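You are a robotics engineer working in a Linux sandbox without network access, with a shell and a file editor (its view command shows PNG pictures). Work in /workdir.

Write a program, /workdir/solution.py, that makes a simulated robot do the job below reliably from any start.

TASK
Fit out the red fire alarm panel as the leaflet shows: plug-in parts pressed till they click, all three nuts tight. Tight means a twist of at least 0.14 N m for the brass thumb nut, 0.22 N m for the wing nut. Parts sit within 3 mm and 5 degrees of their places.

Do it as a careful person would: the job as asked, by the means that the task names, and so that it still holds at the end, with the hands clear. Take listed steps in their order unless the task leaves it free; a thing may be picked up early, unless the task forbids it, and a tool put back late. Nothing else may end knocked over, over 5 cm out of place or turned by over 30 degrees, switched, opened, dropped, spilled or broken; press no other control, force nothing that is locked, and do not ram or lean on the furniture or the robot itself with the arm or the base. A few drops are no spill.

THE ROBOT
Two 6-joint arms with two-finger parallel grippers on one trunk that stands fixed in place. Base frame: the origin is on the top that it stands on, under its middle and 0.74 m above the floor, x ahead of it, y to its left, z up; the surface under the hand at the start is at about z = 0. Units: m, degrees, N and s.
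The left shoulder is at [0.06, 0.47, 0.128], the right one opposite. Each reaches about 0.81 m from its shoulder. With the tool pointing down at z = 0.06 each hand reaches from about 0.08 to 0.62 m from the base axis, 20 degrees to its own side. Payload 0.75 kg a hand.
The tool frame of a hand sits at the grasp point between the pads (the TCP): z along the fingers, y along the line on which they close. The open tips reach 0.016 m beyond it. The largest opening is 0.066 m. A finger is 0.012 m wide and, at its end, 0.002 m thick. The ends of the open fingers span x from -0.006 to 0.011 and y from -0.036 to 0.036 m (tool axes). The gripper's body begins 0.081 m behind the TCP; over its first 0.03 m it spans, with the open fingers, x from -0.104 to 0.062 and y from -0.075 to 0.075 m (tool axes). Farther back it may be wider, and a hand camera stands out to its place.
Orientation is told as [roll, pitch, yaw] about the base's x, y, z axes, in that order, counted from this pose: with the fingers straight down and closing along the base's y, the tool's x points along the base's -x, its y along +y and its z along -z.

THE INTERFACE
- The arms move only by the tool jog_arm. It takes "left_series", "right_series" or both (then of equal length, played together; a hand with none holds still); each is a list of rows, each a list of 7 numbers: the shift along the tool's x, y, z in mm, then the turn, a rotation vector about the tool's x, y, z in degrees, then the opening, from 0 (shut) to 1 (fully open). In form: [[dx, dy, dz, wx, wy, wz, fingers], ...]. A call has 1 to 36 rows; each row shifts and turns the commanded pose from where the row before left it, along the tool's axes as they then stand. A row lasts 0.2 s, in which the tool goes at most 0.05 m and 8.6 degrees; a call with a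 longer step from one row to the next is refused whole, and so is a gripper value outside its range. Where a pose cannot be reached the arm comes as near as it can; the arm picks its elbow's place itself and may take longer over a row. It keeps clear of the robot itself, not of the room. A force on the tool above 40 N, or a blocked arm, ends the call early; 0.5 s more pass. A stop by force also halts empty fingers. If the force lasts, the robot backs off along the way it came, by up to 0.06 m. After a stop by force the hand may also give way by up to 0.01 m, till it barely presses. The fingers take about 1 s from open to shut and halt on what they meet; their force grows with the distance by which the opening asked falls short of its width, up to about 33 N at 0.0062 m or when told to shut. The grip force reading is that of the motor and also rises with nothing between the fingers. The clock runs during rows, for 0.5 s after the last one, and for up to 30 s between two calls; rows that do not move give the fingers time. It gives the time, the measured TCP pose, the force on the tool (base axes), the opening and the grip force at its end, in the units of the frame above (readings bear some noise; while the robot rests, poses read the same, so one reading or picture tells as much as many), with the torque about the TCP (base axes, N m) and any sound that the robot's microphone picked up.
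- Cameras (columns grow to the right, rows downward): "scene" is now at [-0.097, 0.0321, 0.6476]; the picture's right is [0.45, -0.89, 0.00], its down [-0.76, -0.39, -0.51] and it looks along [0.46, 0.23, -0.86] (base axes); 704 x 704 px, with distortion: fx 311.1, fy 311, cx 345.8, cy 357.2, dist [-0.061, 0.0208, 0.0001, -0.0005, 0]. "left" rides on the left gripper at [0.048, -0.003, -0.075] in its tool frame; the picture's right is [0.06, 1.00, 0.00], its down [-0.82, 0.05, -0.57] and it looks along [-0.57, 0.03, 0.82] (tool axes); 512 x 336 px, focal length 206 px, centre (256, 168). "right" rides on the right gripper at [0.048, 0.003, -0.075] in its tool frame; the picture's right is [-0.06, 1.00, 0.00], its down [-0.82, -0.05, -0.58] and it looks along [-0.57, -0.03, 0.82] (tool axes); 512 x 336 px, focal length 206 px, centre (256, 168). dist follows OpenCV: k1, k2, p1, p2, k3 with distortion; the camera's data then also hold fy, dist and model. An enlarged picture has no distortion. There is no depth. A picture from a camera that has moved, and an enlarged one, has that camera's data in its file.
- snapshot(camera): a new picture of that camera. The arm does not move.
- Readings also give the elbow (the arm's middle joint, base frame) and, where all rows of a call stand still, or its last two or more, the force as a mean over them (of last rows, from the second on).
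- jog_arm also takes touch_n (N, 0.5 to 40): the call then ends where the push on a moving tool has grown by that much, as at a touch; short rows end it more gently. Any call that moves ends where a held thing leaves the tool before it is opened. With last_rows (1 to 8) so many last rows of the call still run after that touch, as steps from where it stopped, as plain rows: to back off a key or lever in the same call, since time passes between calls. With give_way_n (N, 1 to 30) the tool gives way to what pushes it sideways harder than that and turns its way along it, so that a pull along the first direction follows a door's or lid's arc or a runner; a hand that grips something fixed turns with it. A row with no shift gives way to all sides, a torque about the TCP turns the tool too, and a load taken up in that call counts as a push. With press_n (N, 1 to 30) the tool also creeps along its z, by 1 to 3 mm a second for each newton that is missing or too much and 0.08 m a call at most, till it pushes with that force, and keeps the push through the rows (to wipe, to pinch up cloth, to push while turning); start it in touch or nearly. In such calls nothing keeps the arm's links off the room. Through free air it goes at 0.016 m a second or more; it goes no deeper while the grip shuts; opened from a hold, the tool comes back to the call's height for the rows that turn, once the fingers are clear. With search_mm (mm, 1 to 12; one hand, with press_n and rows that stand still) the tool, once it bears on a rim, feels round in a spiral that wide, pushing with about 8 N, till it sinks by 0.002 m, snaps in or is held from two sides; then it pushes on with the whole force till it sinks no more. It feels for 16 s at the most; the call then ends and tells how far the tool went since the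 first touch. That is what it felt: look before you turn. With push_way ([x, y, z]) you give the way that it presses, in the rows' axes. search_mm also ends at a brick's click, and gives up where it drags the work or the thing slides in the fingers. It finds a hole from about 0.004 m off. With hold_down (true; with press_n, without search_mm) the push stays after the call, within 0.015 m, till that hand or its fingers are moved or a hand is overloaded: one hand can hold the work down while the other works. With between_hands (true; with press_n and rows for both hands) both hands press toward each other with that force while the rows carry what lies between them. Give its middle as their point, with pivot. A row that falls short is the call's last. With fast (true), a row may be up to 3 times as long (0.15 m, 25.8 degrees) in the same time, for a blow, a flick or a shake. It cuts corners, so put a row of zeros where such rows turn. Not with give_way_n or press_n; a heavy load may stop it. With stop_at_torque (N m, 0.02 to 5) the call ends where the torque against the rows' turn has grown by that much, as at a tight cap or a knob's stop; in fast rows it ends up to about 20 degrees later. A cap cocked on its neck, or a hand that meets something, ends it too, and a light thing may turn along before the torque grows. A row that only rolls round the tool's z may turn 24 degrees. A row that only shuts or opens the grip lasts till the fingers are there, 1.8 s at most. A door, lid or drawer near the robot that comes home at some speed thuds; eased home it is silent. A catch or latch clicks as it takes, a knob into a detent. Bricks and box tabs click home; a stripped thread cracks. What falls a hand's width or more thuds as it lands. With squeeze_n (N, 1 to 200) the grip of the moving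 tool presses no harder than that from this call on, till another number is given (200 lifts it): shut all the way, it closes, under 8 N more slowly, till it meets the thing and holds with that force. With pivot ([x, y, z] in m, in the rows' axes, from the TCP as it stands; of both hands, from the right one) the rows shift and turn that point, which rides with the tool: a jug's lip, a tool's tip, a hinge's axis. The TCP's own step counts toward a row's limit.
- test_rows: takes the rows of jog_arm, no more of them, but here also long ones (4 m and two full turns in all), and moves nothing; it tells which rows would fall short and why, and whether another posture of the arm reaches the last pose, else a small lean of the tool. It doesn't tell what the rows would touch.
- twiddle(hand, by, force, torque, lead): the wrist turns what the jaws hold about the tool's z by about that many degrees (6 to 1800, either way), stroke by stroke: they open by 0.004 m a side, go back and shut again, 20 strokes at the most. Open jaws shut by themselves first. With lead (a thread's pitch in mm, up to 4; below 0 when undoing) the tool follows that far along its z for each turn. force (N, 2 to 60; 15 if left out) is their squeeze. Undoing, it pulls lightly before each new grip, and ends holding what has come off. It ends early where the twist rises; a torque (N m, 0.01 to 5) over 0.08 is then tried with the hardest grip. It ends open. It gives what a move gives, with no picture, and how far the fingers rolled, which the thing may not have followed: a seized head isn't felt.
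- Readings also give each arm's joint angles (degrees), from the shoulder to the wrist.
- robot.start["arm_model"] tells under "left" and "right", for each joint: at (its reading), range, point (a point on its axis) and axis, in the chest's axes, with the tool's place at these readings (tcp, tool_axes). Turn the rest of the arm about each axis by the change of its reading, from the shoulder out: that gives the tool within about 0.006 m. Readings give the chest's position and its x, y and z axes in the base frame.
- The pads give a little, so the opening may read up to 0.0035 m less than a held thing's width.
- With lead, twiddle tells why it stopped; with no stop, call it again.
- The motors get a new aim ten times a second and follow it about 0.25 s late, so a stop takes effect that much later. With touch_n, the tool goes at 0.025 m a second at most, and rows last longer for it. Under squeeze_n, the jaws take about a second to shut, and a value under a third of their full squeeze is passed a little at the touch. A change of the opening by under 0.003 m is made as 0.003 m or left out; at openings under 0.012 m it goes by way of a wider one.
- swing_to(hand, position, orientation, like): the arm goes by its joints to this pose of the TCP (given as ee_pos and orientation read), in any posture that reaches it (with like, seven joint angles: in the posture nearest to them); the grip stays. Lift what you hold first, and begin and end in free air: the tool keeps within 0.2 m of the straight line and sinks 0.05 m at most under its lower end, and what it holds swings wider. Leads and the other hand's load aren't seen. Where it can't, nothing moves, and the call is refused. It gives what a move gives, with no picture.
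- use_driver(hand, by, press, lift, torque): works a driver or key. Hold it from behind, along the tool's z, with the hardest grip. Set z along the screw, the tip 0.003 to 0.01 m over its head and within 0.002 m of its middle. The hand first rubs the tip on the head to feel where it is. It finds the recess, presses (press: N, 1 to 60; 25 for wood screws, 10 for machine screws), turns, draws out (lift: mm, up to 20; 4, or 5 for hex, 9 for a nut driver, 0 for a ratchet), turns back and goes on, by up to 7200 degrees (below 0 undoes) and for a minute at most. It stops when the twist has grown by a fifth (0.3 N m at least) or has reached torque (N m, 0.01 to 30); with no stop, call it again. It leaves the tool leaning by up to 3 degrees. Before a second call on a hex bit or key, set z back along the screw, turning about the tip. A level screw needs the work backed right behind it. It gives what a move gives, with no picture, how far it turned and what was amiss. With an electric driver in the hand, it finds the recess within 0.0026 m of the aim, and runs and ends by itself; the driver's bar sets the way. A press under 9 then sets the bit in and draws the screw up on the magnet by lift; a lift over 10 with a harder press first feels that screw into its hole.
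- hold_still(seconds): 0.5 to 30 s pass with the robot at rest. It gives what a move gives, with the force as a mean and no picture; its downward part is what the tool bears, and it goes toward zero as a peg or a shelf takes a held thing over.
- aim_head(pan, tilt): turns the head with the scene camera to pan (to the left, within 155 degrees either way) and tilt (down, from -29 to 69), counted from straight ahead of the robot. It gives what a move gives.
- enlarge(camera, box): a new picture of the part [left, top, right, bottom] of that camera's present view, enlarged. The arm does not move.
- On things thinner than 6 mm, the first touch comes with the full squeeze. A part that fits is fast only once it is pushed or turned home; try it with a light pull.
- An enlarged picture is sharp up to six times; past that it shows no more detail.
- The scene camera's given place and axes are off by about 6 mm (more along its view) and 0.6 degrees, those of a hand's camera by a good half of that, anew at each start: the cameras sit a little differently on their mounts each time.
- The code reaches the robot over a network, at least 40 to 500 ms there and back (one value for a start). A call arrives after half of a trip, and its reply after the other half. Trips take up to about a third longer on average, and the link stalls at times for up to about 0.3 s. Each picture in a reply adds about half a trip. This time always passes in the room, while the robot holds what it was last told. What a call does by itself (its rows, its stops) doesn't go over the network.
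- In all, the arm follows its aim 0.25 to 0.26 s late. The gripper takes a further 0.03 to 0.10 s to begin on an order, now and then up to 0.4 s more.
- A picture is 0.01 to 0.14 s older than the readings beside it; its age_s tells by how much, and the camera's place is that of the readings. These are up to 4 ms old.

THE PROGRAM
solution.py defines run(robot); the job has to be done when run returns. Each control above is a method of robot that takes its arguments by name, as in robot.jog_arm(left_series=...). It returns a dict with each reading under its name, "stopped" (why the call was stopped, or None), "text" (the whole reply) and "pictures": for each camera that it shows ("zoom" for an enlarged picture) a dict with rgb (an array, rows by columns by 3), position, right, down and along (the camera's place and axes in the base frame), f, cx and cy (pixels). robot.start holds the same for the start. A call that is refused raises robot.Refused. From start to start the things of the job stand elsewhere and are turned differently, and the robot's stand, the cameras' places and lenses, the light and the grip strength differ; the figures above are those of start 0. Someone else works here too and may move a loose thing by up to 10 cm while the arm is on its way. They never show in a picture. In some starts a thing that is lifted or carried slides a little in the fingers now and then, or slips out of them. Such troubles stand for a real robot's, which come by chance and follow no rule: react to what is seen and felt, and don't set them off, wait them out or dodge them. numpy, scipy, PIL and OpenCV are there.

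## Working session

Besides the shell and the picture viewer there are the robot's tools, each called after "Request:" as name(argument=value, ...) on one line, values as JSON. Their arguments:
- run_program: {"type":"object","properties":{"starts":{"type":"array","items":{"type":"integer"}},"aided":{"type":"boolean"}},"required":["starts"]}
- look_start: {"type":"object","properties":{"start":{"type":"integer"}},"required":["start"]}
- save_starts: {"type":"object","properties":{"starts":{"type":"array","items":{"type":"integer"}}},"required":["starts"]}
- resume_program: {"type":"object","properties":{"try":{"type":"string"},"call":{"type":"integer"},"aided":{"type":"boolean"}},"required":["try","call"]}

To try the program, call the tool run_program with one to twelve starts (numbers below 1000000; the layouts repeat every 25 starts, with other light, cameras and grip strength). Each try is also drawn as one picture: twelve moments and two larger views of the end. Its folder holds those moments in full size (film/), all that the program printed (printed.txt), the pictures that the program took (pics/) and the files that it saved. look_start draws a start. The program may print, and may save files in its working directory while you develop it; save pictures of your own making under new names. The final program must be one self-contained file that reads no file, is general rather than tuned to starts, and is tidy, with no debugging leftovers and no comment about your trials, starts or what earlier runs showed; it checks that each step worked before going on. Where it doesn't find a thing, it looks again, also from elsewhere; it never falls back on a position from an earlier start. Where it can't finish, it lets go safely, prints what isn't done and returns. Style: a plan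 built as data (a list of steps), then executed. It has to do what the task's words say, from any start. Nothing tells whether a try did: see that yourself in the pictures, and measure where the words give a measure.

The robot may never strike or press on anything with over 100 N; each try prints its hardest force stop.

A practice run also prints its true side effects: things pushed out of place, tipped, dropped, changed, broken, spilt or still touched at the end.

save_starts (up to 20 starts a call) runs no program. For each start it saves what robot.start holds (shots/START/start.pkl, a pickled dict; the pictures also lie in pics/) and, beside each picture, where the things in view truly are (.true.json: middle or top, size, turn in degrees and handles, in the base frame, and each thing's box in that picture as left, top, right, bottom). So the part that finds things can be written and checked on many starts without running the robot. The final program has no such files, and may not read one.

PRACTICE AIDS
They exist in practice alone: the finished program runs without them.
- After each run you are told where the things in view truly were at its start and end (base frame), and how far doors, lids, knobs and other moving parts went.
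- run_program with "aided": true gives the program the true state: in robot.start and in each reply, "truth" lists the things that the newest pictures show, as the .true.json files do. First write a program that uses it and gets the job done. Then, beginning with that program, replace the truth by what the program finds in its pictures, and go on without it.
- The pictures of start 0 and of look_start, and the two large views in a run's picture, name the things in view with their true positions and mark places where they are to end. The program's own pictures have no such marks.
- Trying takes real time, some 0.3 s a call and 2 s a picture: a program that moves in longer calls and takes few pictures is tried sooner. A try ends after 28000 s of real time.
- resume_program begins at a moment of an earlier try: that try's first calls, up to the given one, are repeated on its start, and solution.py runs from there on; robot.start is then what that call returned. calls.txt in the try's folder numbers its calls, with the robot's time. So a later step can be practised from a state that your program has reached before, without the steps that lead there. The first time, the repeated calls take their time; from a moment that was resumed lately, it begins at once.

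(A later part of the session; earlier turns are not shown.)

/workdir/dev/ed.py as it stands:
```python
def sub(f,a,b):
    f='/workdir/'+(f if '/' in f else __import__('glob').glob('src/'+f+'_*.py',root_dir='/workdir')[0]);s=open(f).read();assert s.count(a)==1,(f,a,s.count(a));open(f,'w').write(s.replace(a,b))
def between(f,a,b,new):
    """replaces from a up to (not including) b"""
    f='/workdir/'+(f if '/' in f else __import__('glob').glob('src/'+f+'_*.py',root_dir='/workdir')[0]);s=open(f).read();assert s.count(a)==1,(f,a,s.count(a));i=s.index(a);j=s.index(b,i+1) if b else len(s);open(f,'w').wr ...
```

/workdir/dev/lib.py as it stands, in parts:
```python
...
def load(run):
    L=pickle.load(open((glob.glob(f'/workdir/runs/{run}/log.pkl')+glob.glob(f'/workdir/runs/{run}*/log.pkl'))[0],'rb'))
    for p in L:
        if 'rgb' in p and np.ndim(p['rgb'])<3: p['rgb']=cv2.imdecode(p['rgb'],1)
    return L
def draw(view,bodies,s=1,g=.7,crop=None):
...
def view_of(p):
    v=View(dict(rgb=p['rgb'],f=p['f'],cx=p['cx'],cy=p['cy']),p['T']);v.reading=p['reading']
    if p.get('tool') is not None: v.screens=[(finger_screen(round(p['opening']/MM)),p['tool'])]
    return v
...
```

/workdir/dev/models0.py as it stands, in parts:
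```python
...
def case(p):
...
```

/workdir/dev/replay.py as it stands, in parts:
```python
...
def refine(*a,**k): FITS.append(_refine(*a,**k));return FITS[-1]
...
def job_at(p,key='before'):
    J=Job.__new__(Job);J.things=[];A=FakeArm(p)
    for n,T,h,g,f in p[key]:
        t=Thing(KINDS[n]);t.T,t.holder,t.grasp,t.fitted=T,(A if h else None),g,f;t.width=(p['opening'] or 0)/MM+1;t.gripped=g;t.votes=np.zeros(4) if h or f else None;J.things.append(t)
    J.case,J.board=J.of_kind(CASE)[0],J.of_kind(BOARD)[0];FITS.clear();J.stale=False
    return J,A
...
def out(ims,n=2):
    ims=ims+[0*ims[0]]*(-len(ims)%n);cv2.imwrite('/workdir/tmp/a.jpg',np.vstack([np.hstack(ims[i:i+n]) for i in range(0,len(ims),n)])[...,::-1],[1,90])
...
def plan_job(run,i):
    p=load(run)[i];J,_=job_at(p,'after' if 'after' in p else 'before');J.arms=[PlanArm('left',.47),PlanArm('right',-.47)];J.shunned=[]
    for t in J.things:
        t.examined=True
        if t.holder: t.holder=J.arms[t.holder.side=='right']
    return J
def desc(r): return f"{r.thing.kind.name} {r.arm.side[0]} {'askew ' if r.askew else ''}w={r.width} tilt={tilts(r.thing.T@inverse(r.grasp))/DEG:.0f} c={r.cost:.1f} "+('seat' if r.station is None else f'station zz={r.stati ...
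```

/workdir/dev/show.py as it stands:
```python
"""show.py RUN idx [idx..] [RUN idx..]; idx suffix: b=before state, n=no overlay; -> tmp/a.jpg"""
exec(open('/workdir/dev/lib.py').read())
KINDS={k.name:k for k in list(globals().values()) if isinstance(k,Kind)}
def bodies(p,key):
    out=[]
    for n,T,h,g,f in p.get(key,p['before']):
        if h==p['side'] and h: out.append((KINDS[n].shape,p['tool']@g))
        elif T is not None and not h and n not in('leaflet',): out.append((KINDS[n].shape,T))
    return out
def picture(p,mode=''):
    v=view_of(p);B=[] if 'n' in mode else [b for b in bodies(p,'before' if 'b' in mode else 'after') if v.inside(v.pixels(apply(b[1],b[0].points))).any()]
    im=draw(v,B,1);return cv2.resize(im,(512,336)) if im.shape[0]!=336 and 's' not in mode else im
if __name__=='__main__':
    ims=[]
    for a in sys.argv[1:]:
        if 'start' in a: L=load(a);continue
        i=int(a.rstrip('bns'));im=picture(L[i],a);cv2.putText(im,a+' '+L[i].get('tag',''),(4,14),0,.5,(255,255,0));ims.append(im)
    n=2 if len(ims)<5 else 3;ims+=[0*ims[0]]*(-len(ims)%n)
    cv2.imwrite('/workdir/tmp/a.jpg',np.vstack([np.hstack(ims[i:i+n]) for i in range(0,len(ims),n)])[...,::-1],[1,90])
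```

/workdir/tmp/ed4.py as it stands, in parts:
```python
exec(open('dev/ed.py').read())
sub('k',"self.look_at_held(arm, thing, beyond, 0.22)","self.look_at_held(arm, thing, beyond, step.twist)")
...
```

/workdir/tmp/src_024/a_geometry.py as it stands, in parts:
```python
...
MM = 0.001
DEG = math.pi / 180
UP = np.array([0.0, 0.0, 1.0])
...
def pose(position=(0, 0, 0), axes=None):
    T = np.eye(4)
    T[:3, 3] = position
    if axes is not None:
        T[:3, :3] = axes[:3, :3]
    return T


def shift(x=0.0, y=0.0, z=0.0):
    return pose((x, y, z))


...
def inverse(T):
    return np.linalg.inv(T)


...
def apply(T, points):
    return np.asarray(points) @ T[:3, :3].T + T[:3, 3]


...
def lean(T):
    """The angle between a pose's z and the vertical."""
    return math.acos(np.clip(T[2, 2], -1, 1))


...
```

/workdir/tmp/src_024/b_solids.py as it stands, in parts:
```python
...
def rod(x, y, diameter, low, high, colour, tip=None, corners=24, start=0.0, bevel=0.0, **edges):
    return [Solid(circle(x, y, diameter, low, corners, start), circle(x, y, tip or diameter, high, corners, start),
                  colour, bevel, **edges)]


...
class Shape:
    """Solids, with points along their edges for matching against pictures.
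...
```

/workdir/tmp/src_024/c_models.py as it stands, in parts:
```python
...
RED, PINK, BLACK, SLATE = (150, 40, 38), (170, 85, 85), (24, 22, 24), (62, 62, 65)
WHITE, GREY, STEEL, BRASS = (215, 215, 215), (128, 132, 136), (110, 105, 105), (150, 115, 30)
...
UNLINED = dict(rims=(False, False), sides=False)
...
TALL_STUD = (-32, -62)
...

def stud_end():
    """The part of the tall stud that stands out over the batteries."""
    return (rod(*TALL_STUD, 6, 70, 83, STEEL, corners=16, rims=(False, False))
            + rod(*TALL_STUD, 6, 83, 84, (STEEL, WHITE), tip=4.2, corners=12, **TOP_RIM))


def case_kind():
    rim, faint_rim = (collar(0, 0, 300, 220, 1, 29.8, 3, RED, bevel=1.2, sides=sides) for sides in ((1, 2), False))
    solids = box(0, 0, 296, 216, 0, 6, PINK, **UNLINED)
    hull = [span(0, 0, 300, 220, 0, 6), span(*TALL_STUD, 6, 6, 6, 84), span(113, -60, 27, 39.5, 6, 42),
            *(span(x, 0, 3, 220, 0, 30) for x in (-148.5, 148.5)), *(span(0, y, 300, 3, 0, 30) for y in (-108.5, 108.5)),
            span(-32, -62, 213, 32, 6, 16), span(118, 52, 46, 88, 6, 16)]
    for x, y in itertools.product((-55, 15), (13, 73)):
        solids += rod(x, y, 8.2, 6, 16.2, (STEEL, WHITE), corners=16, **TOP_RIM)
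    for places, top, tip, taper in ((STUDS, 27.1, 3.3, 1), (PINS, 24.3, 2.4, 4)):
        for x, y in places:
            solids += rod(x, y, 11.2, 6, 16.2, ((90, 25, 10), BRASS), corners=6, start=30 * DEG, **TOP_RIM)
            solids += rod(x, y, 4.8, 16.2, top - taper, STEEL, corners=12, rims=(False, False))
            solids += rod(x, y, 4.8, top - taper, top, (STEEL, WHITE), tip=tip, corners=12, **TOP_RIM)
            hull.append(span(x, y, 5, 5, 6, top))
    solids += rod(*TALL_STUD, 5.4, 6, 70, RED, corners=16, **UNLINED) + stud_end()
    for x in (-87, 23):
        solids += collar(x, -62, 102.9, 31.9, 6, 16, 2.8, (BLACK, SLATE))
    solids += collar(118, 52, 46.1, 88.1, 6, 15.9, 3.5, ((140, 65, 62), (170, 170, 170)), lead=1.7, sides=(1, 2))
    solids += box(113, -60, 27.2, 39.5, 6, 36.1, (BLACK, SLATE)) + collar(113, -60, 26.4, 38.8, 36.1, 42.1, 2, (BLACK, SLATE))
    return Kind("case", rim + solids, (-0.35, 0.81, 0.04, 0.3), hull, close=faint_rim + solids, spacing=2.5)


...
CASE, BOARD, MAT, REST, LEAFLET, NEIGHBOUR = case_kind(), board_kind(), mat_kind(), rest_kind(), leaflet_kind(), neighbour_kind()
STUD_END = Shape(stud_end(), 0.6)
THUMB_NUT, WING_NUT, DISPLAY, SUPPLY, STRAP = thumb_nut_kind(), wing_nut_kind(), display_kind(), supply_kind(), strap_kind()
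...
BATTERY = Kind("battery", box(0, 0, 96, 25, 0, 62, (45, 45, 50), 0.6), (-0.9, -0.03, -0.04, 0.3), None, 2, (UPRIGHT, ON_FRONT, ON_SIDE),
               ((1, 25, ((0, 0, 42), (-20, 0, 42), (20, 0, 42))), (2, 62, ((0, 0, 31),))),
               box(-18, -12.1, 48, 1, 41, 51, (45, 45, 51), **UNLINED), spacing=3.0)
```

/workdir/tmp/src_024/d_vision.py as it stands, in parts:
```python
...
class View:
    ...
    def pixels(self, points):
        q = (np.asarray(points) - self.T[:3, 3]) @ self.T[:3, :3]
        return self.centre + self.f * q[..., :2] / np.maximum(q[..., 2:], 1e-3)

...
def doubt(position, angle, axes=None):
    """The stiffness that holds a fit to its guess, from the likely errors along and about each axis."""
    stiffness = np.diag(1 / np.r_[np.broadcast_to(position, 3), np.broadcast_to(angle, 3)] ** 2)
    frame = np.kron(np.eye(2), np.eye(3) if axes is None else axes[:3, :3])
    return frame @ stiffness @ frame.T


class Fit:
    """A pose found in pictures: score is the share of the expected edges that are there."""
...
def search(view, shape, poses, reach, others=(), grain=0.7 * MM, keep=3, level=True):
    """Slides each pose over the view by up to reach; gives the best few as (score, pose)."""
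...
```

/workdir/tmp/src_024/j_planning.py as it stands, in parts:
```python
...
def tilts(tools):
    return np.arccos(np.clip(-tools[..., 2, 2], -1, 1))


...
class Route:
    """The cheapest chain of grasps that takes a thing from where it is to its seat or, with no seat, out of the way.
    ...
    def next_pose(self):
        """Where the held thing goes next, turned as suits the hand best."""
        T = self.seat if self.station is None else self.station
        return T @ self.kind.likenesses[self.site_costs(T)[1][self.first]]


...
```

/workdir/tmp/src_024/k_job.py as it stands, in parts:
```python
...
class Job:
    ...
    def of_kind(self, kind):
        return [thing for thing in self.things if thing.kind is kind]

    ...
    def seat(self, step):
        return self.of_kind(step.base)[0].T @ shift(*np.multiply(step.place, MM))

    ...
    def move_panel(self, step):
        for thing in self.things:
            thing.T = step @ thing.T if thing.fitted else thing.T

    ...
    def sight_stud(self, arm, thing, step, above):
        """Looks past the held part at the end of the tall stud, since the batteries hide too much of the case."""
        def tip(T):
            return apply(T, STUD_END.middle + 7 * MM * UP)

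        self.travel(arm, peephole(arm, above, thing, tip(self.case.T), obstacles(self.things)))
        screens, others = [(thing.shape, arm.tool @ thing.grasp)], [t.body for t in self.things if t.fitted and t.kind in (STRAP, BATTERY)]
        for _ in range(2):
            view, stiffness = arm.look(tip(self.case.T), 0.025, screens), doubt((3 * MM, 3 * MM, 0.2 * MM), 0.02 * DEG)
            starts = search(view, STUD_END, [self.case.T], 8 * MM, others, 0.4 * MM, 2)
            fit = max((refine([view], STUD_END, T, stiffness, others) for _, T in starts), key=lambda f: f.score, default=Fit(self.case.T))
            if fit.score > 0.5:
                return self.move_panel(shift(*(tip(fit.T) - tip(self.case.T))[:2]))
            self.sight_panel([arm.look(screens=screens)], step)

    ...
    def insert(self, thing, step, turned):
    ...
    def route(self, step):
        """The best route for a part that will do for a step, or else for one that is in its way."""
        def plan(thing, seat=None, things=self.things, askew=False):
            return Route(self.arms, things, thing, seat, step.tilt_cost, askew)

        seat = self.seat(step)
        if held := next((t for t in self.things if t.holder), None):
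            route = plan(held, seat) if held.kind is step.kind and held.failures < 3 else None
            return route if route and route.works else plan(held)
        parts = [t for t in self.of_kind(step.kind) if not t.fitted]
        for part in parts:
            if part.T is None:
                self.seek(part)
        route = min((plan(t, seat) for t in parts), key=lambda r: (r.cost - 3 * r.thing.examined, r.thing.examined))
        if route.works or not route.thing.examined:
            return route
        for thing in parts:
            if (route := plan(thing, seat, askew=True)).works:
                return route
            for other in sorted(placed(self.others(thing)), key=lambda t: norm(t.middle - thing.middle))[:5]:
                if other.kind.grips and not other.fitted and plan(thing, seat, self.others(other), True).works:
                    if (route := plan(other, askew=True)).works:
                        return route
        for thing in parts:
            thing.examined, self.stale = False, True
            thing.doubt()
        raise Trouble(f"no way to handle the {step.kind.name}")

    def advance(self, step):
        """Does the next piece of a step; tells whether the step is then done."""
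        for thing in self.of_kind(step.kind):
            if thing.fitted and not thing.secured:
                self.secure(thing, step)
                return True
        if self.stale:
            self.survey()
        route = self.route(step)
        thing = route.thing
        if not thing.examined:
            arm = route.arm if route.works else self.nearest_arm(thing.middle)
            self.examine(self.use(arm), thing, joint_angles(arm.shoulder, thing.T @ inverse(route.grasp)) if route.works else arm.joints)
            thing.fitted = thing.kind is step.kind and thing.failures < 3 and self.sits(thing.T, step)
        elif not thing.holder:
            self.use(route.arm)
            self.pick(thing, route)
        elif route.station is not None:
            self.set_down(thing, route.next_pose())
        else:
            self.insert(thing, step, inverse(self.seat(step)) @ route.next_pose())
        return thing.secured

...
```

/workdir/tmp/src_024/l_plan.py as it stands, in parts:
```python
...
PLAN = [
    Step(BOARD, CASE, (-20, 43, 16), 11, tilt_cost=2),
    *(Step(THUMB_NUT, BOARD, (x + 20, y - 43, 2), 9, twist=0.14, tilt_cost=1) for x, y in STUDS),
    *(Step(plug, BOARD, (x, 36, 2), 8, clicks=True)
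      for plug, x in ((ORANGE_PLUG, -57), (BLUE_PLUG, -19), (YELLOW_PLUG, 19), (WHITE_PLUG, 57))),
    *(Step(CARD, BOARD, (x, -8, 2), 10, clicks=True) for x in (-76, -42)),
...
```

```bash
cd /workdir; cat > tmp/t58.py <<'EOF'
exec(open('/workdir/dev/replay.py').read())
ims=[]
for d in sorted(glob.glob('/workdir/runs/024_*')):
    run=os.path.basename(d);L=load(run)
    for i,p in enumerate(L):
        if p.get('tag')!='stud': continue
        if p['f']<300: i-=1;p=L[i]
        J,A=job_at(p,'before');v=view_of(p);T=J.case.T
        v.screens+=[(t.shape,p['tool']@t.grasp) for t in J.things if t.holder]
        others=[t.body for t in J.things if t.fitted and t.kind in (STRAP,BATTERY)]
        S=doubt((3*MM,3*MM,.2*MM),.02*DEG)
        fits=[refine([v],STUD_END,s,S,others) for _,s in search(v,STUD_END,[T],8*MM,others,.4*MM,2)]
        f=max(fits,key=lambda f:f.score,default=Fit(T))
        print(run,i,[round(x.score,2) for x in fits],f.count,(apply(f.T,STUD_END.middle)-apply(T,STUD_END.middle))*1000)
        c=v.pixels(apply(T,STUD_END.middle));im=draw(v,[(STUD_END,f.T)],2)
        ims.append(cv2.getRectSubPix(im,(250,250),tuple(map(float,c*2))))
out(ims[:40],6)
EOF
python3 tmp/t58.py; sed -n 1,102p src/b_solids.py
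```

```text
024_start49 64 [0.75, 0.56] 48 [ 0.318 -0.619  0.081]
024_start49 99 [0.2, 0.33] 12 [-1.34  -3.352 -0.002]
024_start50 63 [0.65, 0.7] 47 [ 2.674 -2.064  0.013]
024_start50 85 [0.9, 0.39] 12 [-0.387  0.44   0.003]
024_start52 107 [0.79, 0.68] 43 [-0.111  1.033  0.047]
024_start52 131 [0.17, 0.3] 12 [ 3.915  0.005 -0.002]
024_start62 63 [0.15, 0.14] 23 [ 6.495 -8.951  0.004]
024_start62 93 [0.89, 0.33] 12 [-0.483  0.423  0.004]
024_start63 65 [0.15, 0.29] 48 [ 2.533  6.619 -0.112]
024_start63 90 [0.42, 0.39] 19 [ 0.148 -0.122  0.014]
024_start64 63 [0.74, 0.52] 48 [-0.051 -0.342  0.042]
024_start64 95 [0.46, 0.26] 37 [ 0.507 -0.364  0.045]
024_start65 80 [0.74, 0.48] 48 [0.054 0.313 0.049]
024_start65 104 [0.8, 0.47] 44 [-2.251 -0.464 -0.023]
024_start66 63 [0.64, 0.66] 48 [ 2.378  2.297 -0.022]
024_start66 92 [0.86, 0.26] 12 [-0.593 -0.17   0.009]
024_start67 74 [0.93, 0.34] 12 [-0.181  1.167 -0.003]
024_start67 106 [0.28, 0.26] 12 [0.432 0.737 0.   ]
024_start68 87 [0.8, 0.65] 48 [-0.445 -0.163  0.048]
024_start68 105 [0.5, 0.47] 44 [-0.352 -1.029  0.054]
024_start69 63 [0.82, 0.41] 48 [ 0.102 -1.015  0.036]
024_start69 73 [0.9, 0.16] 12 [0.332 0.066 0.006]
024_start70 73 [0.74, 0.61] 45 [0.505 0.593 0.025]
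024_start70 93 [0.82, 0.34] 12 [-0.246 -0.212  0.01 ]
# ---------------------------------------------------------------------------
# Shapes: every thing is a set of convex solids, written down in millimetres.
# ---------------------------------------------------------------------------

MOST_FACES = 26


class Solid:
    """The convex body between two polygons with matching corners; its colour may be a pair (sides, top)."""

    def __init__(self, first, second, colour, bevel=0.0, rims=(True, True), sides=True):
        a, b = np.array(first, float) * MM, np.array(second, float) * MM
        self.corners = np.vstack([a, b])
        self.bevel = bevel * MM
        a2, b2 = np.roll(a, -1, 0), np.roll(b, -1, 0)
        normals = unit(np.vstack([np.cross(b2 - a, b - a2), np.cross(a, a2).sum(0), np.cross(b, b2).sum(0)]))
        middles = np.vstack([(a + a2 + b + b2) / 4, a.mean(0), b.mean(0)])
        normals *= np.sign(((middles - self.corners.mean(0)) * normals).sum(1))[:, None]
        self.planes = np.c_[normals, -(normals * middles).sum(1)]
        sides_colour, top_colour = np.broadcast_to(colour, (2, 3))
        self.colours = np.where(normals[:, 2:] > 0.9, top_colour, sides_colour)
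        self.edges = []
        for i in range(len(a)):
            if rims[0]:
                self.edges.append((a[i], a2[i], normals[i], normals[-2]))
            if rims[1]:
                self.edges.append((b[i], b2[i], normals[i], normals[-1]))
            if sides is True or (sides and i in sides):
                self.edges.append((a[i], b[i], normals[i], normals[(i - 1) % len(a)]))


def oblong(x, y, length, width, z):
    return [(x + i * length / 2, y + j * width / 2, z) for i, j in ((-1, -1), (1, -1), (1, 1), (-1, 1))]


def circle(x, y, diameter, z, corners=24, start=0.0):
    angles = start + np.arange(corners) * 2 * math.pi / corners
    return [(x + diameter / 2 * math.cos(a), y + diameter / 2 * math.sin(a), z) for a in angles]


def box(x, y, length, width, low, high, colour, bevel=0.0, **edges):
    return [Solid(oblong(x, y, length, width, low), oblong(x, y, length, width, high), colour, bevel, **edges)]


def rod(x, y, diameter, low, high, colour, tip=None, corners=24, start=0.0, bevel=0.0, **edges):
    return [Solid(circle(x, y, diameter, low, corners, start), circle(x, y, tip or diameter, high, corners, start),
                  colour, bevel, **edges)]


def walls(outline, profile, colour, bevel=0.0, sides=True):
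    """A closed wall: outline(inset, z) gives its corners, profile its cross-section as (inset, z)."""
    rings = np.array([outline(inset, z) for inset, z in profile])
    return [Solid(rings[:, i - 1], rings[:, i], colour, bevel, (False, False), sides) for i in range(rings.shape[1])]


def rim_profile(low, high, wall, lead):
    inner = [(wall - lead, high), (wall, high - 1.3 * lead)] if lead else [(wall, high)]
    return [(0, low), (0, high), *inner, (wall, low)]


def collar(x, y, length, width, low, high, wall, colour, lead=0.0, **edges):
    """An oblong wall of the given outer size; lead is the width of the slope that leads into it."""
    return walls(lambda inset, z: oblong(x, y, length - 2 * inset, width - 2 * inset, z),
                 rim_profile(low, high, wall, lead), colour, **edges)


def ring(x, y, diameter, low, high, wall, colour, lead=0.0, corners=20, **edges):
    return walls(lambda inset, z: circle(x, y, diameter - 2 * inset, z, corners),
                 rim_profile(low, high, wall, lead), colour, **edges)


class Shape:
    """Solids, with points along their edges for matching against pictures.

    dye: a colour by which a thin shape is told from the edges that run beside it."""

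    def __init__(self, solids, spacing=2.0, dye=None):
        self.solids, self.dye = solids, dye
        self.planes = np.tile([0.0, 0.0, 0.0, -1.0], (len(solids), MOST_FACES, 1))
        self.colours = np.zeros((len(solids), MOST_FACES, 3))
        for i, solid in enumerate(solids):
            self.planes[i, :len(solid.planes)] = solid.planes
            self.colours[i, :len(solid.planes)] = solid.colours
        self.low = np.array([s.corners.min(0) for s in solids])
        self.high = np.array([s.corners.max(0) for s in solids])
        picks = np.array(list(itertools.product((0, 1), repeat=3)))
        self.boxes = np.where(picks[None], self.high[:, None], self.low[:, None])
        self.size = self.high.max(0) - self.low.min(0)
        self.middle = (self.high.max(0) + self.low.min(0)) / 2
        rows = []
        for i, solid in enumerate(solids):
            for p, q, a, b in solid.edges:
                length = norm(q - p)
                trim = min(0.25, 1.2 * MM / length)
                count = max(1, int(length * (1 - 2 * trim) / (spacing * MM) + 0.37))
                for t in trim + (1 - 2 * trim) * (np.arange(count) + 0.5) / count:
                    rows.append([*(p + t * (q - p)), *((q - p) / length), *a, *b, solid.bevel, i])
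        rows = np.array(rows).reshape(-1, 14)
        self.points, self.along, self.face_a, self.face_b = (rows[:, i:i + 3] for i in (0, 3, 6, 9))
        self.bevel, self.owner = rows[:, 12], rows[:, 13].astype(int)
```

View /workdir/tmp/a.jpg

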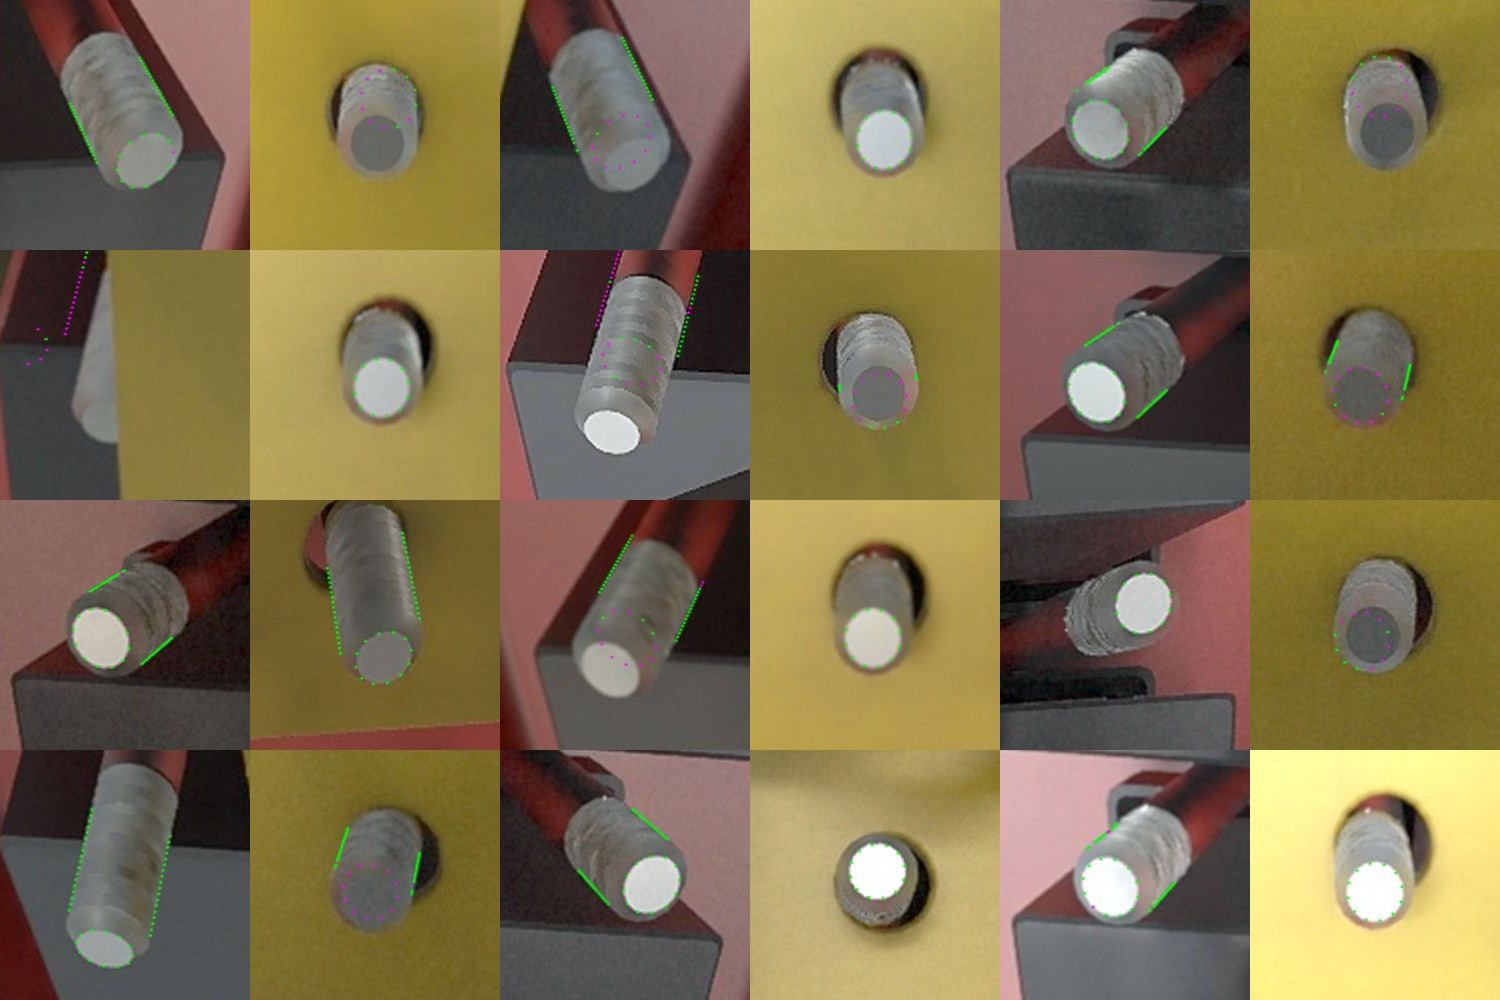

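```bash
cd /workdir; cat > tmp/ed5.py <<'EOF'
exec(open('dev/ed.py').read())
between('c','def stud_end():','def case_kind','''def stud_end(corners):
    """The part of the tall stud that stands out over the batteries."""
    return (rod(*TALL_STUD, 6, 68, 82.8, STEEL, corners=corners, rims=(False, False))
            + rod(*TALL_STUD, 6, 82.8, 84, STEEL, tip=4.1, corners=corners, sides=False))


''')
sub('c',"rod(*TALL_STUD, 5.4, 6, 70, RED, corners=16, **UNLINED) + stud_end()","rod(*TALL_STUD, 5.4, 6, 68, RED, corners=16, **UNLINED) + stud_end(10)")
sub('c',"STUD_END = Shape(stud_end(), 0.6)","STUD_END = Shape(stud_end(24), 1.2)")
sub('k',"return apply(T, STUD_END.middle + 7 * MM * UP)","return apply(T, STUD_END.high.max(0) - (3 * MM, 3 * MM, 0))")
EOF
python3 tmp/ed5.py; python3 tmp/t58.py
```

```text
024_start49 64 [0.69, 0.35] 68 [ 0.338 -0.683  0.043]
024_start49 99 [0.53, 0.37] 48 [-0.249 -0.313  0.008]
024_start50 63 [0.61, 0.37] 68 [ 1.325 -0.518  0.057]
024_start50 85 [0.66, 0.24] 48 [-0.447  0.439  0.011]
024_start52 107 [0.7, 0.37] 68 [-0.087  1.038  0.02 ]
024_start52 131 [0.48, 0.35] 48 [ 0.823 -0.675  0.007]
024_start62 63 [0.68, 0.12] 33 [ 0.162 -1.762  0.003]
024_start62 93 [0.65, 0.32] 48 [-0.532  0.431  0.012]
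024_start63 65 [0.72, 0.12] 64 [0.305 0.319 0.028]
024_start63 90 [0.57, 0.4] 49 [ 0.041  0.427 -0.001]
024_start64 63 [0.64, 0.4] 68 [-0.073 -0.316  0.027]
024_start64 95 [0.42, 0.32] 61 [ 0.471 -0.363  0.031]
024_start65 80 [0.66, 0.3] 68 [0.11  0.339 0.032]
024_start65 104 [0.59, 0.3] 62 [-2.345 -0.449 -0.009]
024_start66 63 [0.58, 0.33] 68 [0.61  0.028 0.071]
024_start66 92 [0.63, 0.41] 48 [-0.627 -0.152  0.008]
024_start67 74 [0.59, 0.3] 48 [-0.202  1.143  0.004]
024_start67 106 [0.55, 0.35] 48 [ 0.804 -0.09   0.01 ]
024_start68 87 [0.68, 0.32] 61 [-0.425 -0.078  0.049]
024_start68 105 [0.35, 0.23] 64 [-0.164 -0.424  0.042]
024_start69 63 [0.68, 0.28] 68 [ 0.151 -1.029  0.019]
024_start69 73 [0.58, 0.34] 48 [0.336 0.078 0.017]
024_start70 73 [0.66, 0.35] 67 [0.519 0.653 0.034]
024_start70 93 [0.64, 0.3] 48 [-0.268 -0.217  0.004]
```

View /workdir/tmp/a.jpg

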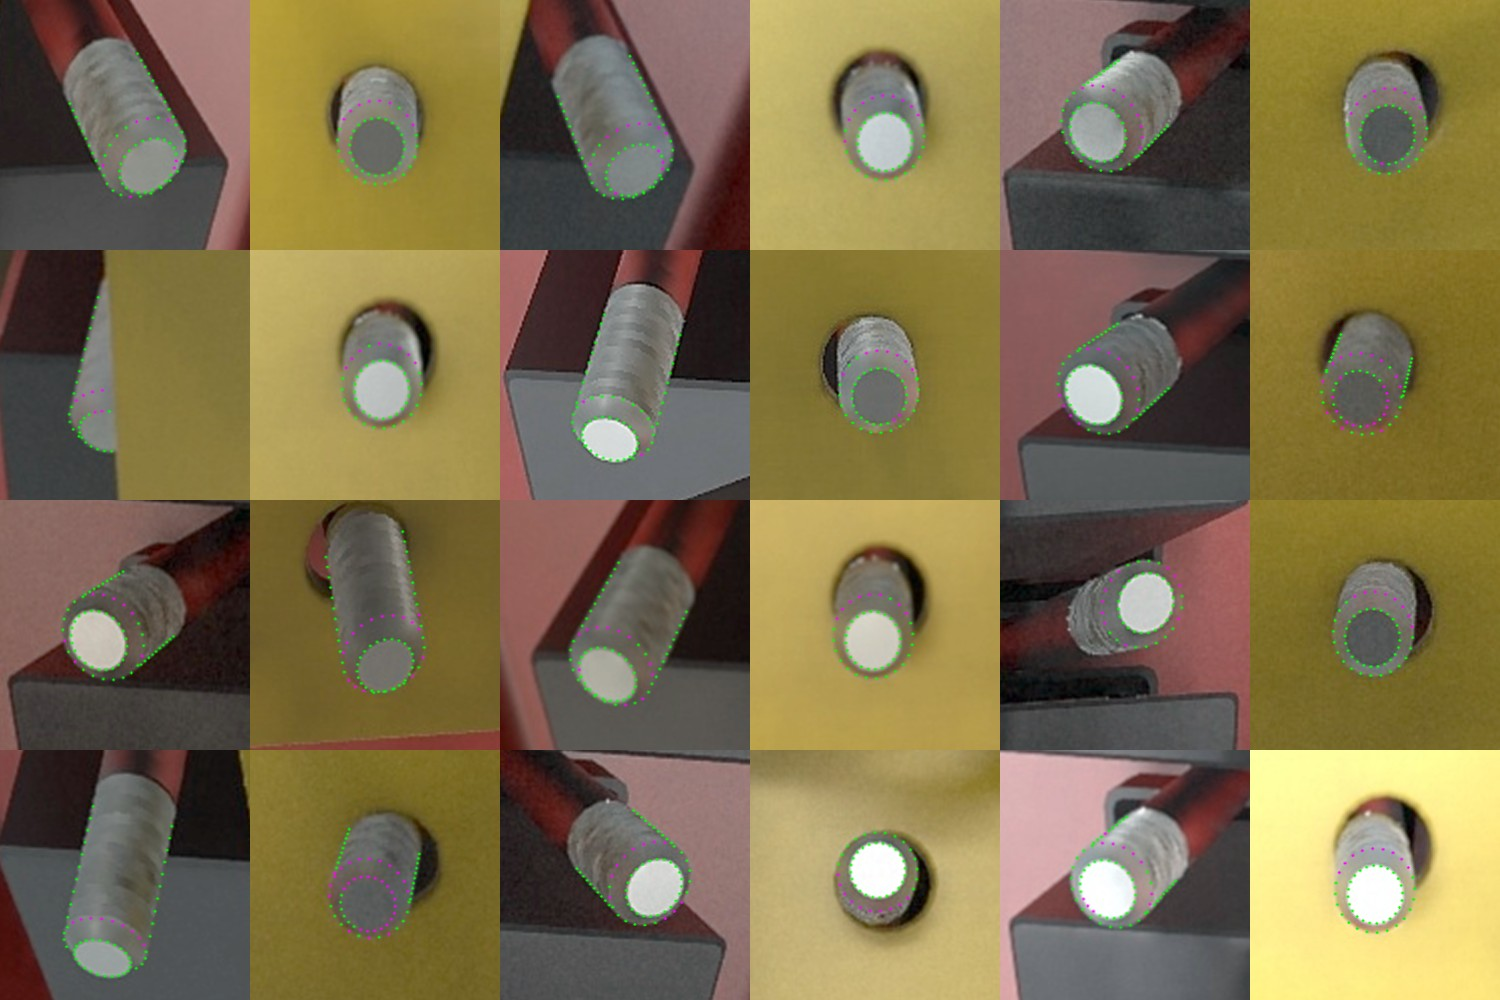

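```bash
cd /workdir; python3 - <<'EOF'
exec(open('dev/ed.py').read())
sub('k',"""            if fit.score > 0.5:
                return self.move_panel(shift(*(tip""","""            if fit.score > 0.33:
                return self.move_panel(shift(*(tip""")
EOF
cat > tmp/t59.py <<'EOF'
exec(open('/workdir/dev/replay.py').read())
for k in (70,50,52,62,64,65,66,67,63):
    run=f'024_start{k}';L=load(run)
    i=[i for i,p in enumerate(L) if p.get('tag','').startswith('sight wing')][-2]
    J=plan_job(run,i);t=J.of_kind(WING_NUT)[0]
    R=Route(J.arms,J.things,t,J.seat(PLAN[19]),0);hub=R.widths<20;tl=tilts(R.tools)/DEG
    print(run,i,(t.T[:3,3]*1000).round(),'lean',round(lean(t.T)/DEG,1),'yaw',round(math.atan2(t.T[1,0],t.T[0,0])/DEG),'seat',(J.seat(PLAN[19])[:2,3]*1000).round(),'hub first',R.first_costs[:,hub].min(1),'seat',R.seat_costs[:,hub].min(1),'sum',(R.first_costs+R.seat_costs)[:,hub].min(1),desc(R))
print(np.c_[tl[hub],R.tools[hub][:,:3,3]*1000,R.own_cost[hub]])
EOF
python3 tmp/t59.py
```

```text
024_start70 90 [161.   2.   0.] lean 0.0 yaw 0 seat [277. 117.] hub first [0.516 0.516] seat [inf inf] sum [inf inf] wing nut l w=35.5 tilt=0 c=8.3 seat
024_start50 82 [163. -64.  -0.] lean 0.1 yaw -152 seat [273. 323.] hub first [0.553 0.512] seat [inf inf] sum [inf inf] wing nut l w=35.5 tilt=0 c=9.1 seat
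024_start52 126 [ 71. 181.  -0.] lean 0.1 yaw 88 seat [277. 225.] hub first [1.34  inf] seat [inf inf] sum [inf inf] wing nut l w=35.5 tilt=0 c=9.1 seat
024_start62 90 [163.  -7.  -0.] lean 0.1 yaw -151 seat [295. 327.] hub first [0.594 0.517] seat [inf inf] sum [inf inf] wing nut l w=35.5 tilt=0 c=8.7 seat
024_start64 92 [274. -79.   5.] lean 0.1 yaw 90 seat [212.  29.] hub first [1.511 0.533] seat [inf inf] sum [inf inf] wing nut r w=35.5 tilt=0 c=8.2 seat
024_start65 101 [ 282. -208.    6.] lean 0.1 yaw 29 seat [236.  66.] hub first [  inf 0.437] seat [inf inf] sum [inf inf] wing nut r w=35.5 tilt=30 c=10.0 seat
024_start66 89 [156. 161.  -0.] lean 0.1 yaw 91 seat [283. 116.] hub first [0.609   inf] seat [inf inf] sum [inf inf] wing nut l w=35.5 tilt=0 c=8.4 seat
024_start67 101 [ 114. -159.    0.] lean 0.0 yaw 90 seat [288.  12.] hub first [4.125 0.723] seat [inf inf] sum [inf inf] wing nut r w=35.5 tilt=0 c=8.6 seat
024_start63 85 [159. 181.   0.] lean 0.0 yaw -179 seat [292.  61.] hub first [0.933   inf] seat [1.967   inf] sum [2.922   inf] wing nut l w=15.0 tilt=0 c=2.9 seat
[[ 90.     -9.      0.     10.3    -0.45 ]
 [ 90.    -12.      0.     10.3     0.   ]
 [ 75.     -7.58    0.     12.483  -0.45 ]
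 [ 75.    -10.478   0.     13.259   0.   ]
 [ 60.     -5.644   0.     14.224  -0.45 ]
 [ 60.     -8.242   0.     15.724   0.   ]
 [ 45.     -3.323   0.     15.405  -0.45 ]
 [ 45.     -5.445   0.     17.526   0.   ]
 [ 30.     -0.776   0.     15.944  -0.45 ]
 [ 30.     -2.276   0.     18.542   0.   ]
 [ 15.      1.824   0.     15.806  -0.45 ]
 [ 15.      1.048   0.     18.704   0.   ]
 [  0.      4.3     0.     15.     -0.45 ]
 [  0.      4.3     0.     18.      0.   ]
 [ 15.      6.483   0.     13.58   -0.45 ]
 [ 15.      7.259   0.     16.478   0.   ]
 [ 30.      8.224   0.     11.644  -0.45 ]
 [ 30.      9.724   0.     14.242   0.   ]
 [ 45.      9.405   0.      9.323  -0.45 ]
 [ 45.     11.526   0.     11.445   0.   ]
 [ 60.      9.944   0.      6.776  -0.45 ]
 [ 60.     12.542   0.      8.276   0.   ]
 [ 75.      9.806   0.      4.176  -0.45 ]
 [ 75.     12.704   0.      4.952   0.   ]
 [ 90.      9.      0.      1.7    -0.45 ]
 [ 90.     12.      0.      1.7     0.   ]
 [105.      7.58    0.     -0.483  -0.45 ]
 [105.     10.478   0.     -1.259   0.   ]
 [120.      5.644   0.     -2.224  -0.45 ]
 [120.      8.242   0.     -3.724   0.   ]
 [135.      3.323   0.     -3.405  -0.45 ]
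 [135.      5.445   0.     -5.526   0.   ]
 [150.      0.776   0.     -3.944  -0.45 ]
 [150.      2.276   0.     -6.542   0.   ]
 [165.     -1.824   0.     -3.806  -0.45 ]
 [165.     -1.048   0.     -6.704   0.   ]
 [180.     -4.3     0.     -3.     -0.45 ]
 [180.     -4.3     0.     -6.      0.   ]
 [165.     -6.483   0.     -1.58   -0.45 ]
 [165.     -7.259   0.     -4.478   0.   ]
 [150.     -8.224   0.      0.356  -0.45 ]
 [150.     -9.724   0.     -2.242   0.   ]
 [135.     -9.405   0.      2.677  -0.45 ]
 [135.    -11.526   0.      0.555   0.   ]
 [120.     -9.944   0.      5.224  -0.45 ]
 [120.    -12.542   0.      3.724   0.   ]
 [105.     -9.806   0.      7.824  -0.45 ]
 [105.    -12.704   0.      7.048   0.   ]]
```

```bash
cd /workdir; python3 - <<'EOF'
exec(open('dev/ed.py').read())
sub('k',"""        seat = self.seat(step)
        if held :=""","""        seat = shift(z=4 * MM * bool(step.twist)) @ self.seat(step)
        if held :=""")
sub('k',"self.insert(thing, step, inverse(self.seat(step)) @ route.next_pose())","self.insert(thing, step, pose(axes=inverse(self.seat(step)) @ route.next_pose()))")
EOF
for k in 68 52 67; do echo == $k; grep -v "swing\| n=\|cal \|grip" runs/024_start$k/trace.txt | cut -c1-220 | sed -n '/STEP 16/,/STEP 18/p' | head -70; done
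```

```text
== 68
STEP 16 battery 0.0142s
 route battery l seat  cost 0.7 w=25 cpu 27
 * examine
  sight #41 [0.8, 0.8, 0.8, 0.75] [-1.5 -0.7  0.6  0.5  0.1 -0.1] at [589.3 404.7  30.5] low -1.0
 route battery l seat  cost 0.5 w=25 cpu 29
 * pick
  sight #42 [0.81, 0.82, 0.81, 0.81] [-0.2 -0.5  0.5 -0.4  0.5  0.1] at [589.1 404.2  31. ] low 0.0
  sight #43 [0.77, 0.78] [-0.2 -0.  -0.1 -0.   0.  -0. ] at [589.  404.2  31. ] low -0.1
  held #44 [0.85] [-0.2  0.   0.7  0.   0.3 -0. ] o=24.6
 route battery l seat  cost 0.0 w=25 cpu 29
 * insert
  held #45 [0.87] [-0.5 -0.1  0.2  0.   0.1 -0. ] o=24.6
  panel #45 [(0.74, 309), (0.75, 204)] [-0.6  0.   0.7 -0.1 -0.   0.1]
  held #46 [0.76] [-0.5  0.   0.2  0.   0.5 -0. ] o=24.6
  panel #46 [(0.74, 539), (0.76, 352)] [ 0.1 -0.1 -0.4 -0.1 -0.  -0. ]
  held #47 [0.73] [ 0.7  0.   0.  -0.1  1.   0. ] o=24.6
  entered h -0.7 tilt 1
  let go [-0.3 -0.5 -0.7  0.8  0.  -0.1]
  panel #48 [(0.76, 493), (0.79, 366)] [ 0.2 -0.  -0.7 -0.2  0.1 -0. ]
  seated #48 [0.78] [-0.1  0.4 -0.7] -0.0 lean [0.7]
STEP 17 battery 0.0235s
 route battery r station  cost 20.0 w=62 cpu 31
 * examine
  sight #50 [0.15, 0.21, 0.23, 0.43, 0.41, 0.23, 0.25, 0.21, 0.2, 0.26, 0.28, 0.18, 0.15, 0.23, 0.28, 0.4] [ -7.8   3.2 -15.6  -8.8 -32.2   8.6] at [ 454.7 -345.2   18.8] low 6.2
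   marks None [ 0. -9.  0. -9.] 
TROUBLE no way to handle the battery #50 [0.15, 0.23, 0.28, 0.4]
 * recover
 * survey
 survey #60 missing []
 route battery r station  cost 20.1 w=62 cpu 44
 * examine
  sight #62 [0.13, 0.19, 0.17, 0.43, 0.45, 0.18, 0.2, 0.16, 0.2, 0.17, 0.18, 0.22, 0.26, 0.16, 0.34, 0.44] [-12.8   4.  -12.7  -7.6 -31.2   8.3] at [ 454.5 -344.8   18.5] low 5.9
   marks None [ 0. -9.  0. -9.] 
TROUBLE no way to handle the battery #62 [0.26, 0.16, 0.34, 0.44]
 * recover
 * survey
 survey #72 missing []
 route battery l seat  cost 1.0 w=25 cpu 56
 * examine
  sight #74 [0.83, 0.83, 0.83, 0.78] [-0.8 -1.2  0.5 -0.   0.  -0.1] at [400.8 296.1  30.9] low -0.3
 route battery l seat  cost 0.8 w=25 cpu 57
 * pick
  sight #75 [0.85, 0.86, 0.85, 0.82] [-1.1 -0.7  0.  -0.1  0.2 -0.1] at [399.7 295.5  30.9] low -0.1
  sight #76 [0.8, 0.78] [ 0.8  0.5 -0.1 -0.   0.1  0.1] at [400.5 296.   30.8] low -0.3
  held #77 [0.83] [-0.3  0.1  0.7 -0.1  0.  -0.1] o=24.6
 route battery l seat  cost 0.2 w=25 cpu 57
 * insert
  held #78 [0.73] [ 0.1  0.1 -0.1 -0.1  0.   0.1] o=24.6
  panel #78 [(0.75, 183), (0.75, 81)] [ 0.5 -0.2  0.2  0.1 -0.1 -0.1]
  held #79 [0.7] [-0.3 -0.   0.3  0.1 -0.6  0. ] o=24.6
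  panel #79 [(0.75, 307), (0.75, 129)] [-0.1  0.4 -0.1  0.1 -0.1 -0.1]
  held #80 [0.64] [-0.4 -0.1  0.1  0.1 -0.4  0.2] o=24.6
  entered h -0.7 tilt 14
  let go [-0.9 -0.  -0.7 -0.3 -0.  -0.2]
  panel #81 [(0.69, 417), (0.68, 245)] [ 0.2  0.1 -0.7  0.  -0.1  0.2]
  seated #81 [0.77] [-0.2  0.1 -0.3] 0.2 lean [0.9]
STEP 18 strap 0.0384s
== 52
STEP 16 battery 0.0220s
 route battery l seat  cost 0.9 w=25 cpu 30
 * examine
  sight #53 [0.71, 0.71, 0.71, 0.7] [ 1.1 -1.4  0.9 -0.2  0.6  0.3] at [391.1 448.4  31.1] low 0.0
 route battery l seat  cost 0.8 w=25 cpu 31
 * pick
  sight #54 [0.81, 0.82, 0.82, 0.72] [-0.6  1.1  1.   0.2 -0.1 -0.1] at [390.5 449.5  32.1] low 1.0
  sight #55 [0.81, 0.73] [ 0.  -0.1  0.2  0.3 -0.1  0. ] at [390.5 449.4  32.3] low 1.0
  held #56 [0.85] [-0.1 -0.   0.7  0.1  0.4 -0.3] o=24.6
 route battery l seat  cost 0.2 w=25 cpu 31
 * insert
   !! stopped in row 7 (left hand): the held thing left the tool; the commanded pose is now the measured one [] [294.9 286.9 161.9] [-45.2  -4.2 109.3  10.1  85.   45.6]
TROUBLE the left arm was stopped: stopped in row 7 (left hand): the held thing left the tool; the commanded pose is now the measured one #56 [0.85]
 * recover
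 * note_fall
 * seek
 route battery l seat  cost 0.9 w=25 cpu 33
 * examine
  sight #61 [0.7, 0.7, 0.7, 0.68] [-0.8 -0.9  0.5  0.3  0.4 -0.1] at [461.5 546.2  31.2] low 0.1
 route battery l seat  cost 0.8 w=25 cpu 34
 * pick
  sight #62 [0.74, 0.75, 0.74, 0.69] [-0.4 -0.4 -0.  -0.   0.1  0. ] at [461.1 545.8  31.1] low 0.1
  sight #63 [0.73, 0.68] [ 0.1 -0.3  1.1  0.6 -0.2 -0. ] at [461.2 545.5  32.3] low 0.7
  held #64 [0.86] [ 0.6  0.   0.1  0.   0.8 -0. ] o=24.6
 route battery l seat  cost 0.2 w=25 cpu 34
 * insert
  held #65 [0.85] [-0.4 -0.   0.4  0.1  0.2  0. ] o=24.6
  panel #65 [(0.62, 326), (0.64, 172)] [ 0.1  0.4  0.1 -0.  -0.   0.2]
  held #66 [0.84] [-0.   0.  -0.  -0.   0.2 -0. ] o=24.6
  panel #66 [(0.63, 559), (0.66, 275)] [ 0.1  0.1 -0.4 -0.1 -0.1 -0. ]
  held #67 [0.83] [ 0.5 -0.   0.   0.   0.3 -0. ] o=24.6
  entered h -0.5 tilt 13
  let go [-0.4 -0.6 -0.5  0.1  0.2  0. ]
  panel #68 [(0.66, 397), (0.69, 180)] [ 0.1  0.1 -0.1  0.  -0.2  0. ]
  seated #68 [0.78] [-0.1 -0.5 -0.1] -0.1 lean [0.6]
STEP 17 battery 0.0298s
 route battery l station  cost 9.6 w=25 cpu 36
 * examine
  sight #70 [0.13, 0.14, 0.15, 0.31, 0.3, 0.3, 0.31, 0.21, 0.33, 0.44, 0.2, 0.18, 0.43, 0.43, 0.24] [  8.4  28.8 -46.  -72.3  73.  -73.2] at [232.5 404.9   5.6] low -29.2
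   marks None [ 1.  0. -9.  0.] FLIP
 route battery l station  cost 22.1 w=62 cpu 38
 * pick
  sight #71 [0.08, 0.51, 0.16] [11.8 13.3 32.1  0.1 -0.1  2.2] at [244.3 418.2  37.7] low 3.0
   marks [ 1.  0. -9.  0.] [  0.  -8.   0. -16.] FLIP
 route battery l station  cost 21.6 w=62 cpu 39
 * pick
TROUBLE the battery is not where it was #72 [0.25, 0.24, 0.23, 0.35]
 * recover
 route battery l station  cost 21.7 w=62 cpu 41
 * examine
  sight #74 [0.14, 0.16, 0.23, 0.29, 0.27, 0.32, 0.32, 0.44, 0.22, 0.35, 0.32, 0.39, 0.39, 0.34, 0.3, 0.33] [ -9.2 -10.9 -16.5  28.3   2.  -94.8] at [235.2 407.3  21.2] low 7.7
   marks None [ 0. -8.  0. -9.] 
 route battery l station  cost 43.3 w=62 cpu 43
 * pick
  sight #75 [0.15, 0.29, 0.32, 0.44, 0.25, 0.18, 0.15, 0.36, 0.28, 0.48, 0.35, 0.34, 0.4, 0.35, 0.31, 0.35] [-4.2 13.5 -7.2 -0.1  1.5  0.7] at [231.  420.9  14.1] low 1.4
   marks None [ 0. -9.  0. -9.] 
 route battery l seat  cost inf w=25 cpu 44
 * examine
  sight #77 [0.58, 0.58, 0.25, 0.35] [ 6.6  8.6 -1.4 -0.1 -0.3 -0.2] at [237.6 429.5  12.6] low 0.1
   marks [ 0. -9.  0. -9.] [  0. -16.   0. -16.] 
 route battery l station  cost 46.8 w=62 cpu 46
 * pick
  sight #78 [0.31, 0.42, 0.42, 0.3] [-5.8 -5.6  0.5  0.2 -0.1  0.1] at [231.7 423.9  13.2] low 0.4
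   marks [  0. -16.   0. -16.] [  0. -21.   0. -21.] 
TROUBLE no way to handle the battery #78 [0.31, 0.42, 0.42, 0.3]
 * recover
 * survey
 survey #88 missing []
 route battery l station  cost 20.3 w=62 cpu 55
 * examine
== 67
STEP 16 battery 0.0219s
 route battery l seat  cost 0.6 w=25 cpu 27
 * examine
  sight #49 [0.78, 0.78, 0.78, 0.74] [-1.8 -4.4  1.2 -0.6  0.5  0.1] at [562.1 388.8  31. ] low -0.2
 route battery l seat  cost 0.5 w=25 cpu 27
 * pick
  sight #50 [0.86, 0.86, 0.86, 0.85] [ 0.2 -0.4  0.   0.3  0.1 -0.1] at [562.3 388.5  31. ] low 0.0
  sight #51 [0.84, 0.84] [-0.   0.2 -0.   0.   0.   0. ] at [562.3 388.6  31. ] low 0.0
  held #52 [0.88] [ 0.1 -0.   0.2  0.1  0.1 -0. ] o=24.8
 route battery l seat  cost 0.0 w=25 cpu 27
 * insert
  held #53 [0.82] [-0.1  0.  -0.  -0.1  0.3 -0. ] o=24.8
  panel #53 [(0.65, 208), (0.67, 116)] [ 0.1 -0.2  0.3 -0.   0.  -0. ]
  held #54 [0.85] [ 0.2 -0.  -0.1  0.  -0.   0. ] o=24.8
  panel #54 [(0.65, 447), (0.67, 253)] [-0.1  0.1  0.4 -0.   0.1 -0. ]
  held #55 [0.84] [ 0.5  0.  -0.1 -0.   0.7 -0. ] o=24.8
  entered h -0.7 tilt 1
  let go [-0.2  0.1 -0.7  0.6  0.  -0. ]
  panel #56 [(0.7, 475), (0.74, 334)] [-0.1 -0.3 -0.6 -0.1 -0.1  0. ]
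  seated #56 [0.79] [-0.2  0.2 -0.7] -0.0 lean [0.6]
STEP 17 battery 0.0276s
 route battery l seat  cost 1.0 w=25 cpu 29
 * examine
  sight #58 [0.75, 0.75, 0.75, 0.74] [-1.2 -4.2  0.9 -0.2  0.6 -0. ] at [375.3 420.1  30.9] low -0.2
 route battery l seat  cost 0.8 w=25 cpu 29
 * pick
  sight #59 [0.86, 0.86, 0.86, 0.85] [ 0.   0.7  0.   0.1 -0.  -0.1] at [375.3 420.8  31. ] low -0.0
  sight #60 [0.86, 0.85] [-0.  -0.2 -0.1 -0.   0.   0. ] at [375.3 420.6  30.9] low -0.1
  held #61 [0.81] [-0.2  0.   0.2 -0.1 -0.3  0. ] o=24.8
 route battery l seat  cost 0.2 w=25 cpu 29
 * insert
  held #62 [0.69] [ 0.2 -0.1 -0.   0.1 -0.3  0. ] o=24.8
  panel #62 [(0.7, 155), (0.74, 74)] [ 0.1  0.  -0.3  0.1  0.  -0.1]
  held #63 [0.73] [ 0.3  0.1 -0.  -0.1  0.7 -0.1] o=24.8
  panel #63 [(0.72, 227), (0.75, 98)] [ 0.1  0.3 -0.1  0.  -0.  -0.1]
  held #64 [0.7] [ 0.7 -0.1 -0.1  0.2  0.4  0. ] o=24.8
  entered h -0.6 tilt 16
  let go [-0.4  1.  -0.6  0.  -0.1  0. ]
  panel #65 [(0.7, 182), (0.73, 102)] [-0.2  0.1 -0.4  0.   0.   0.1]
TROUBLE the battery is not in its seat #65 [0.72]
 * recover
 route battery r seat  cost 0.6 w=25 cpu 30
 * examine
  sight #67 [0.71, 0.71, 0.7, 0.69] [-0.5  2.7 -0.7  1.2  0.5  0.1] at [287.9 -42.9  37. ] low 5.9
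  panel #68 [(0.57, 464), (0.68, 300)] [-0.5 -0.8  1.4  0.2  0.1  0.1]
  seated #68 [0.72] [-0.4  0.7 -0.4] 0.1 lean [0.5]
STEP 18 strap 0.0350s
```

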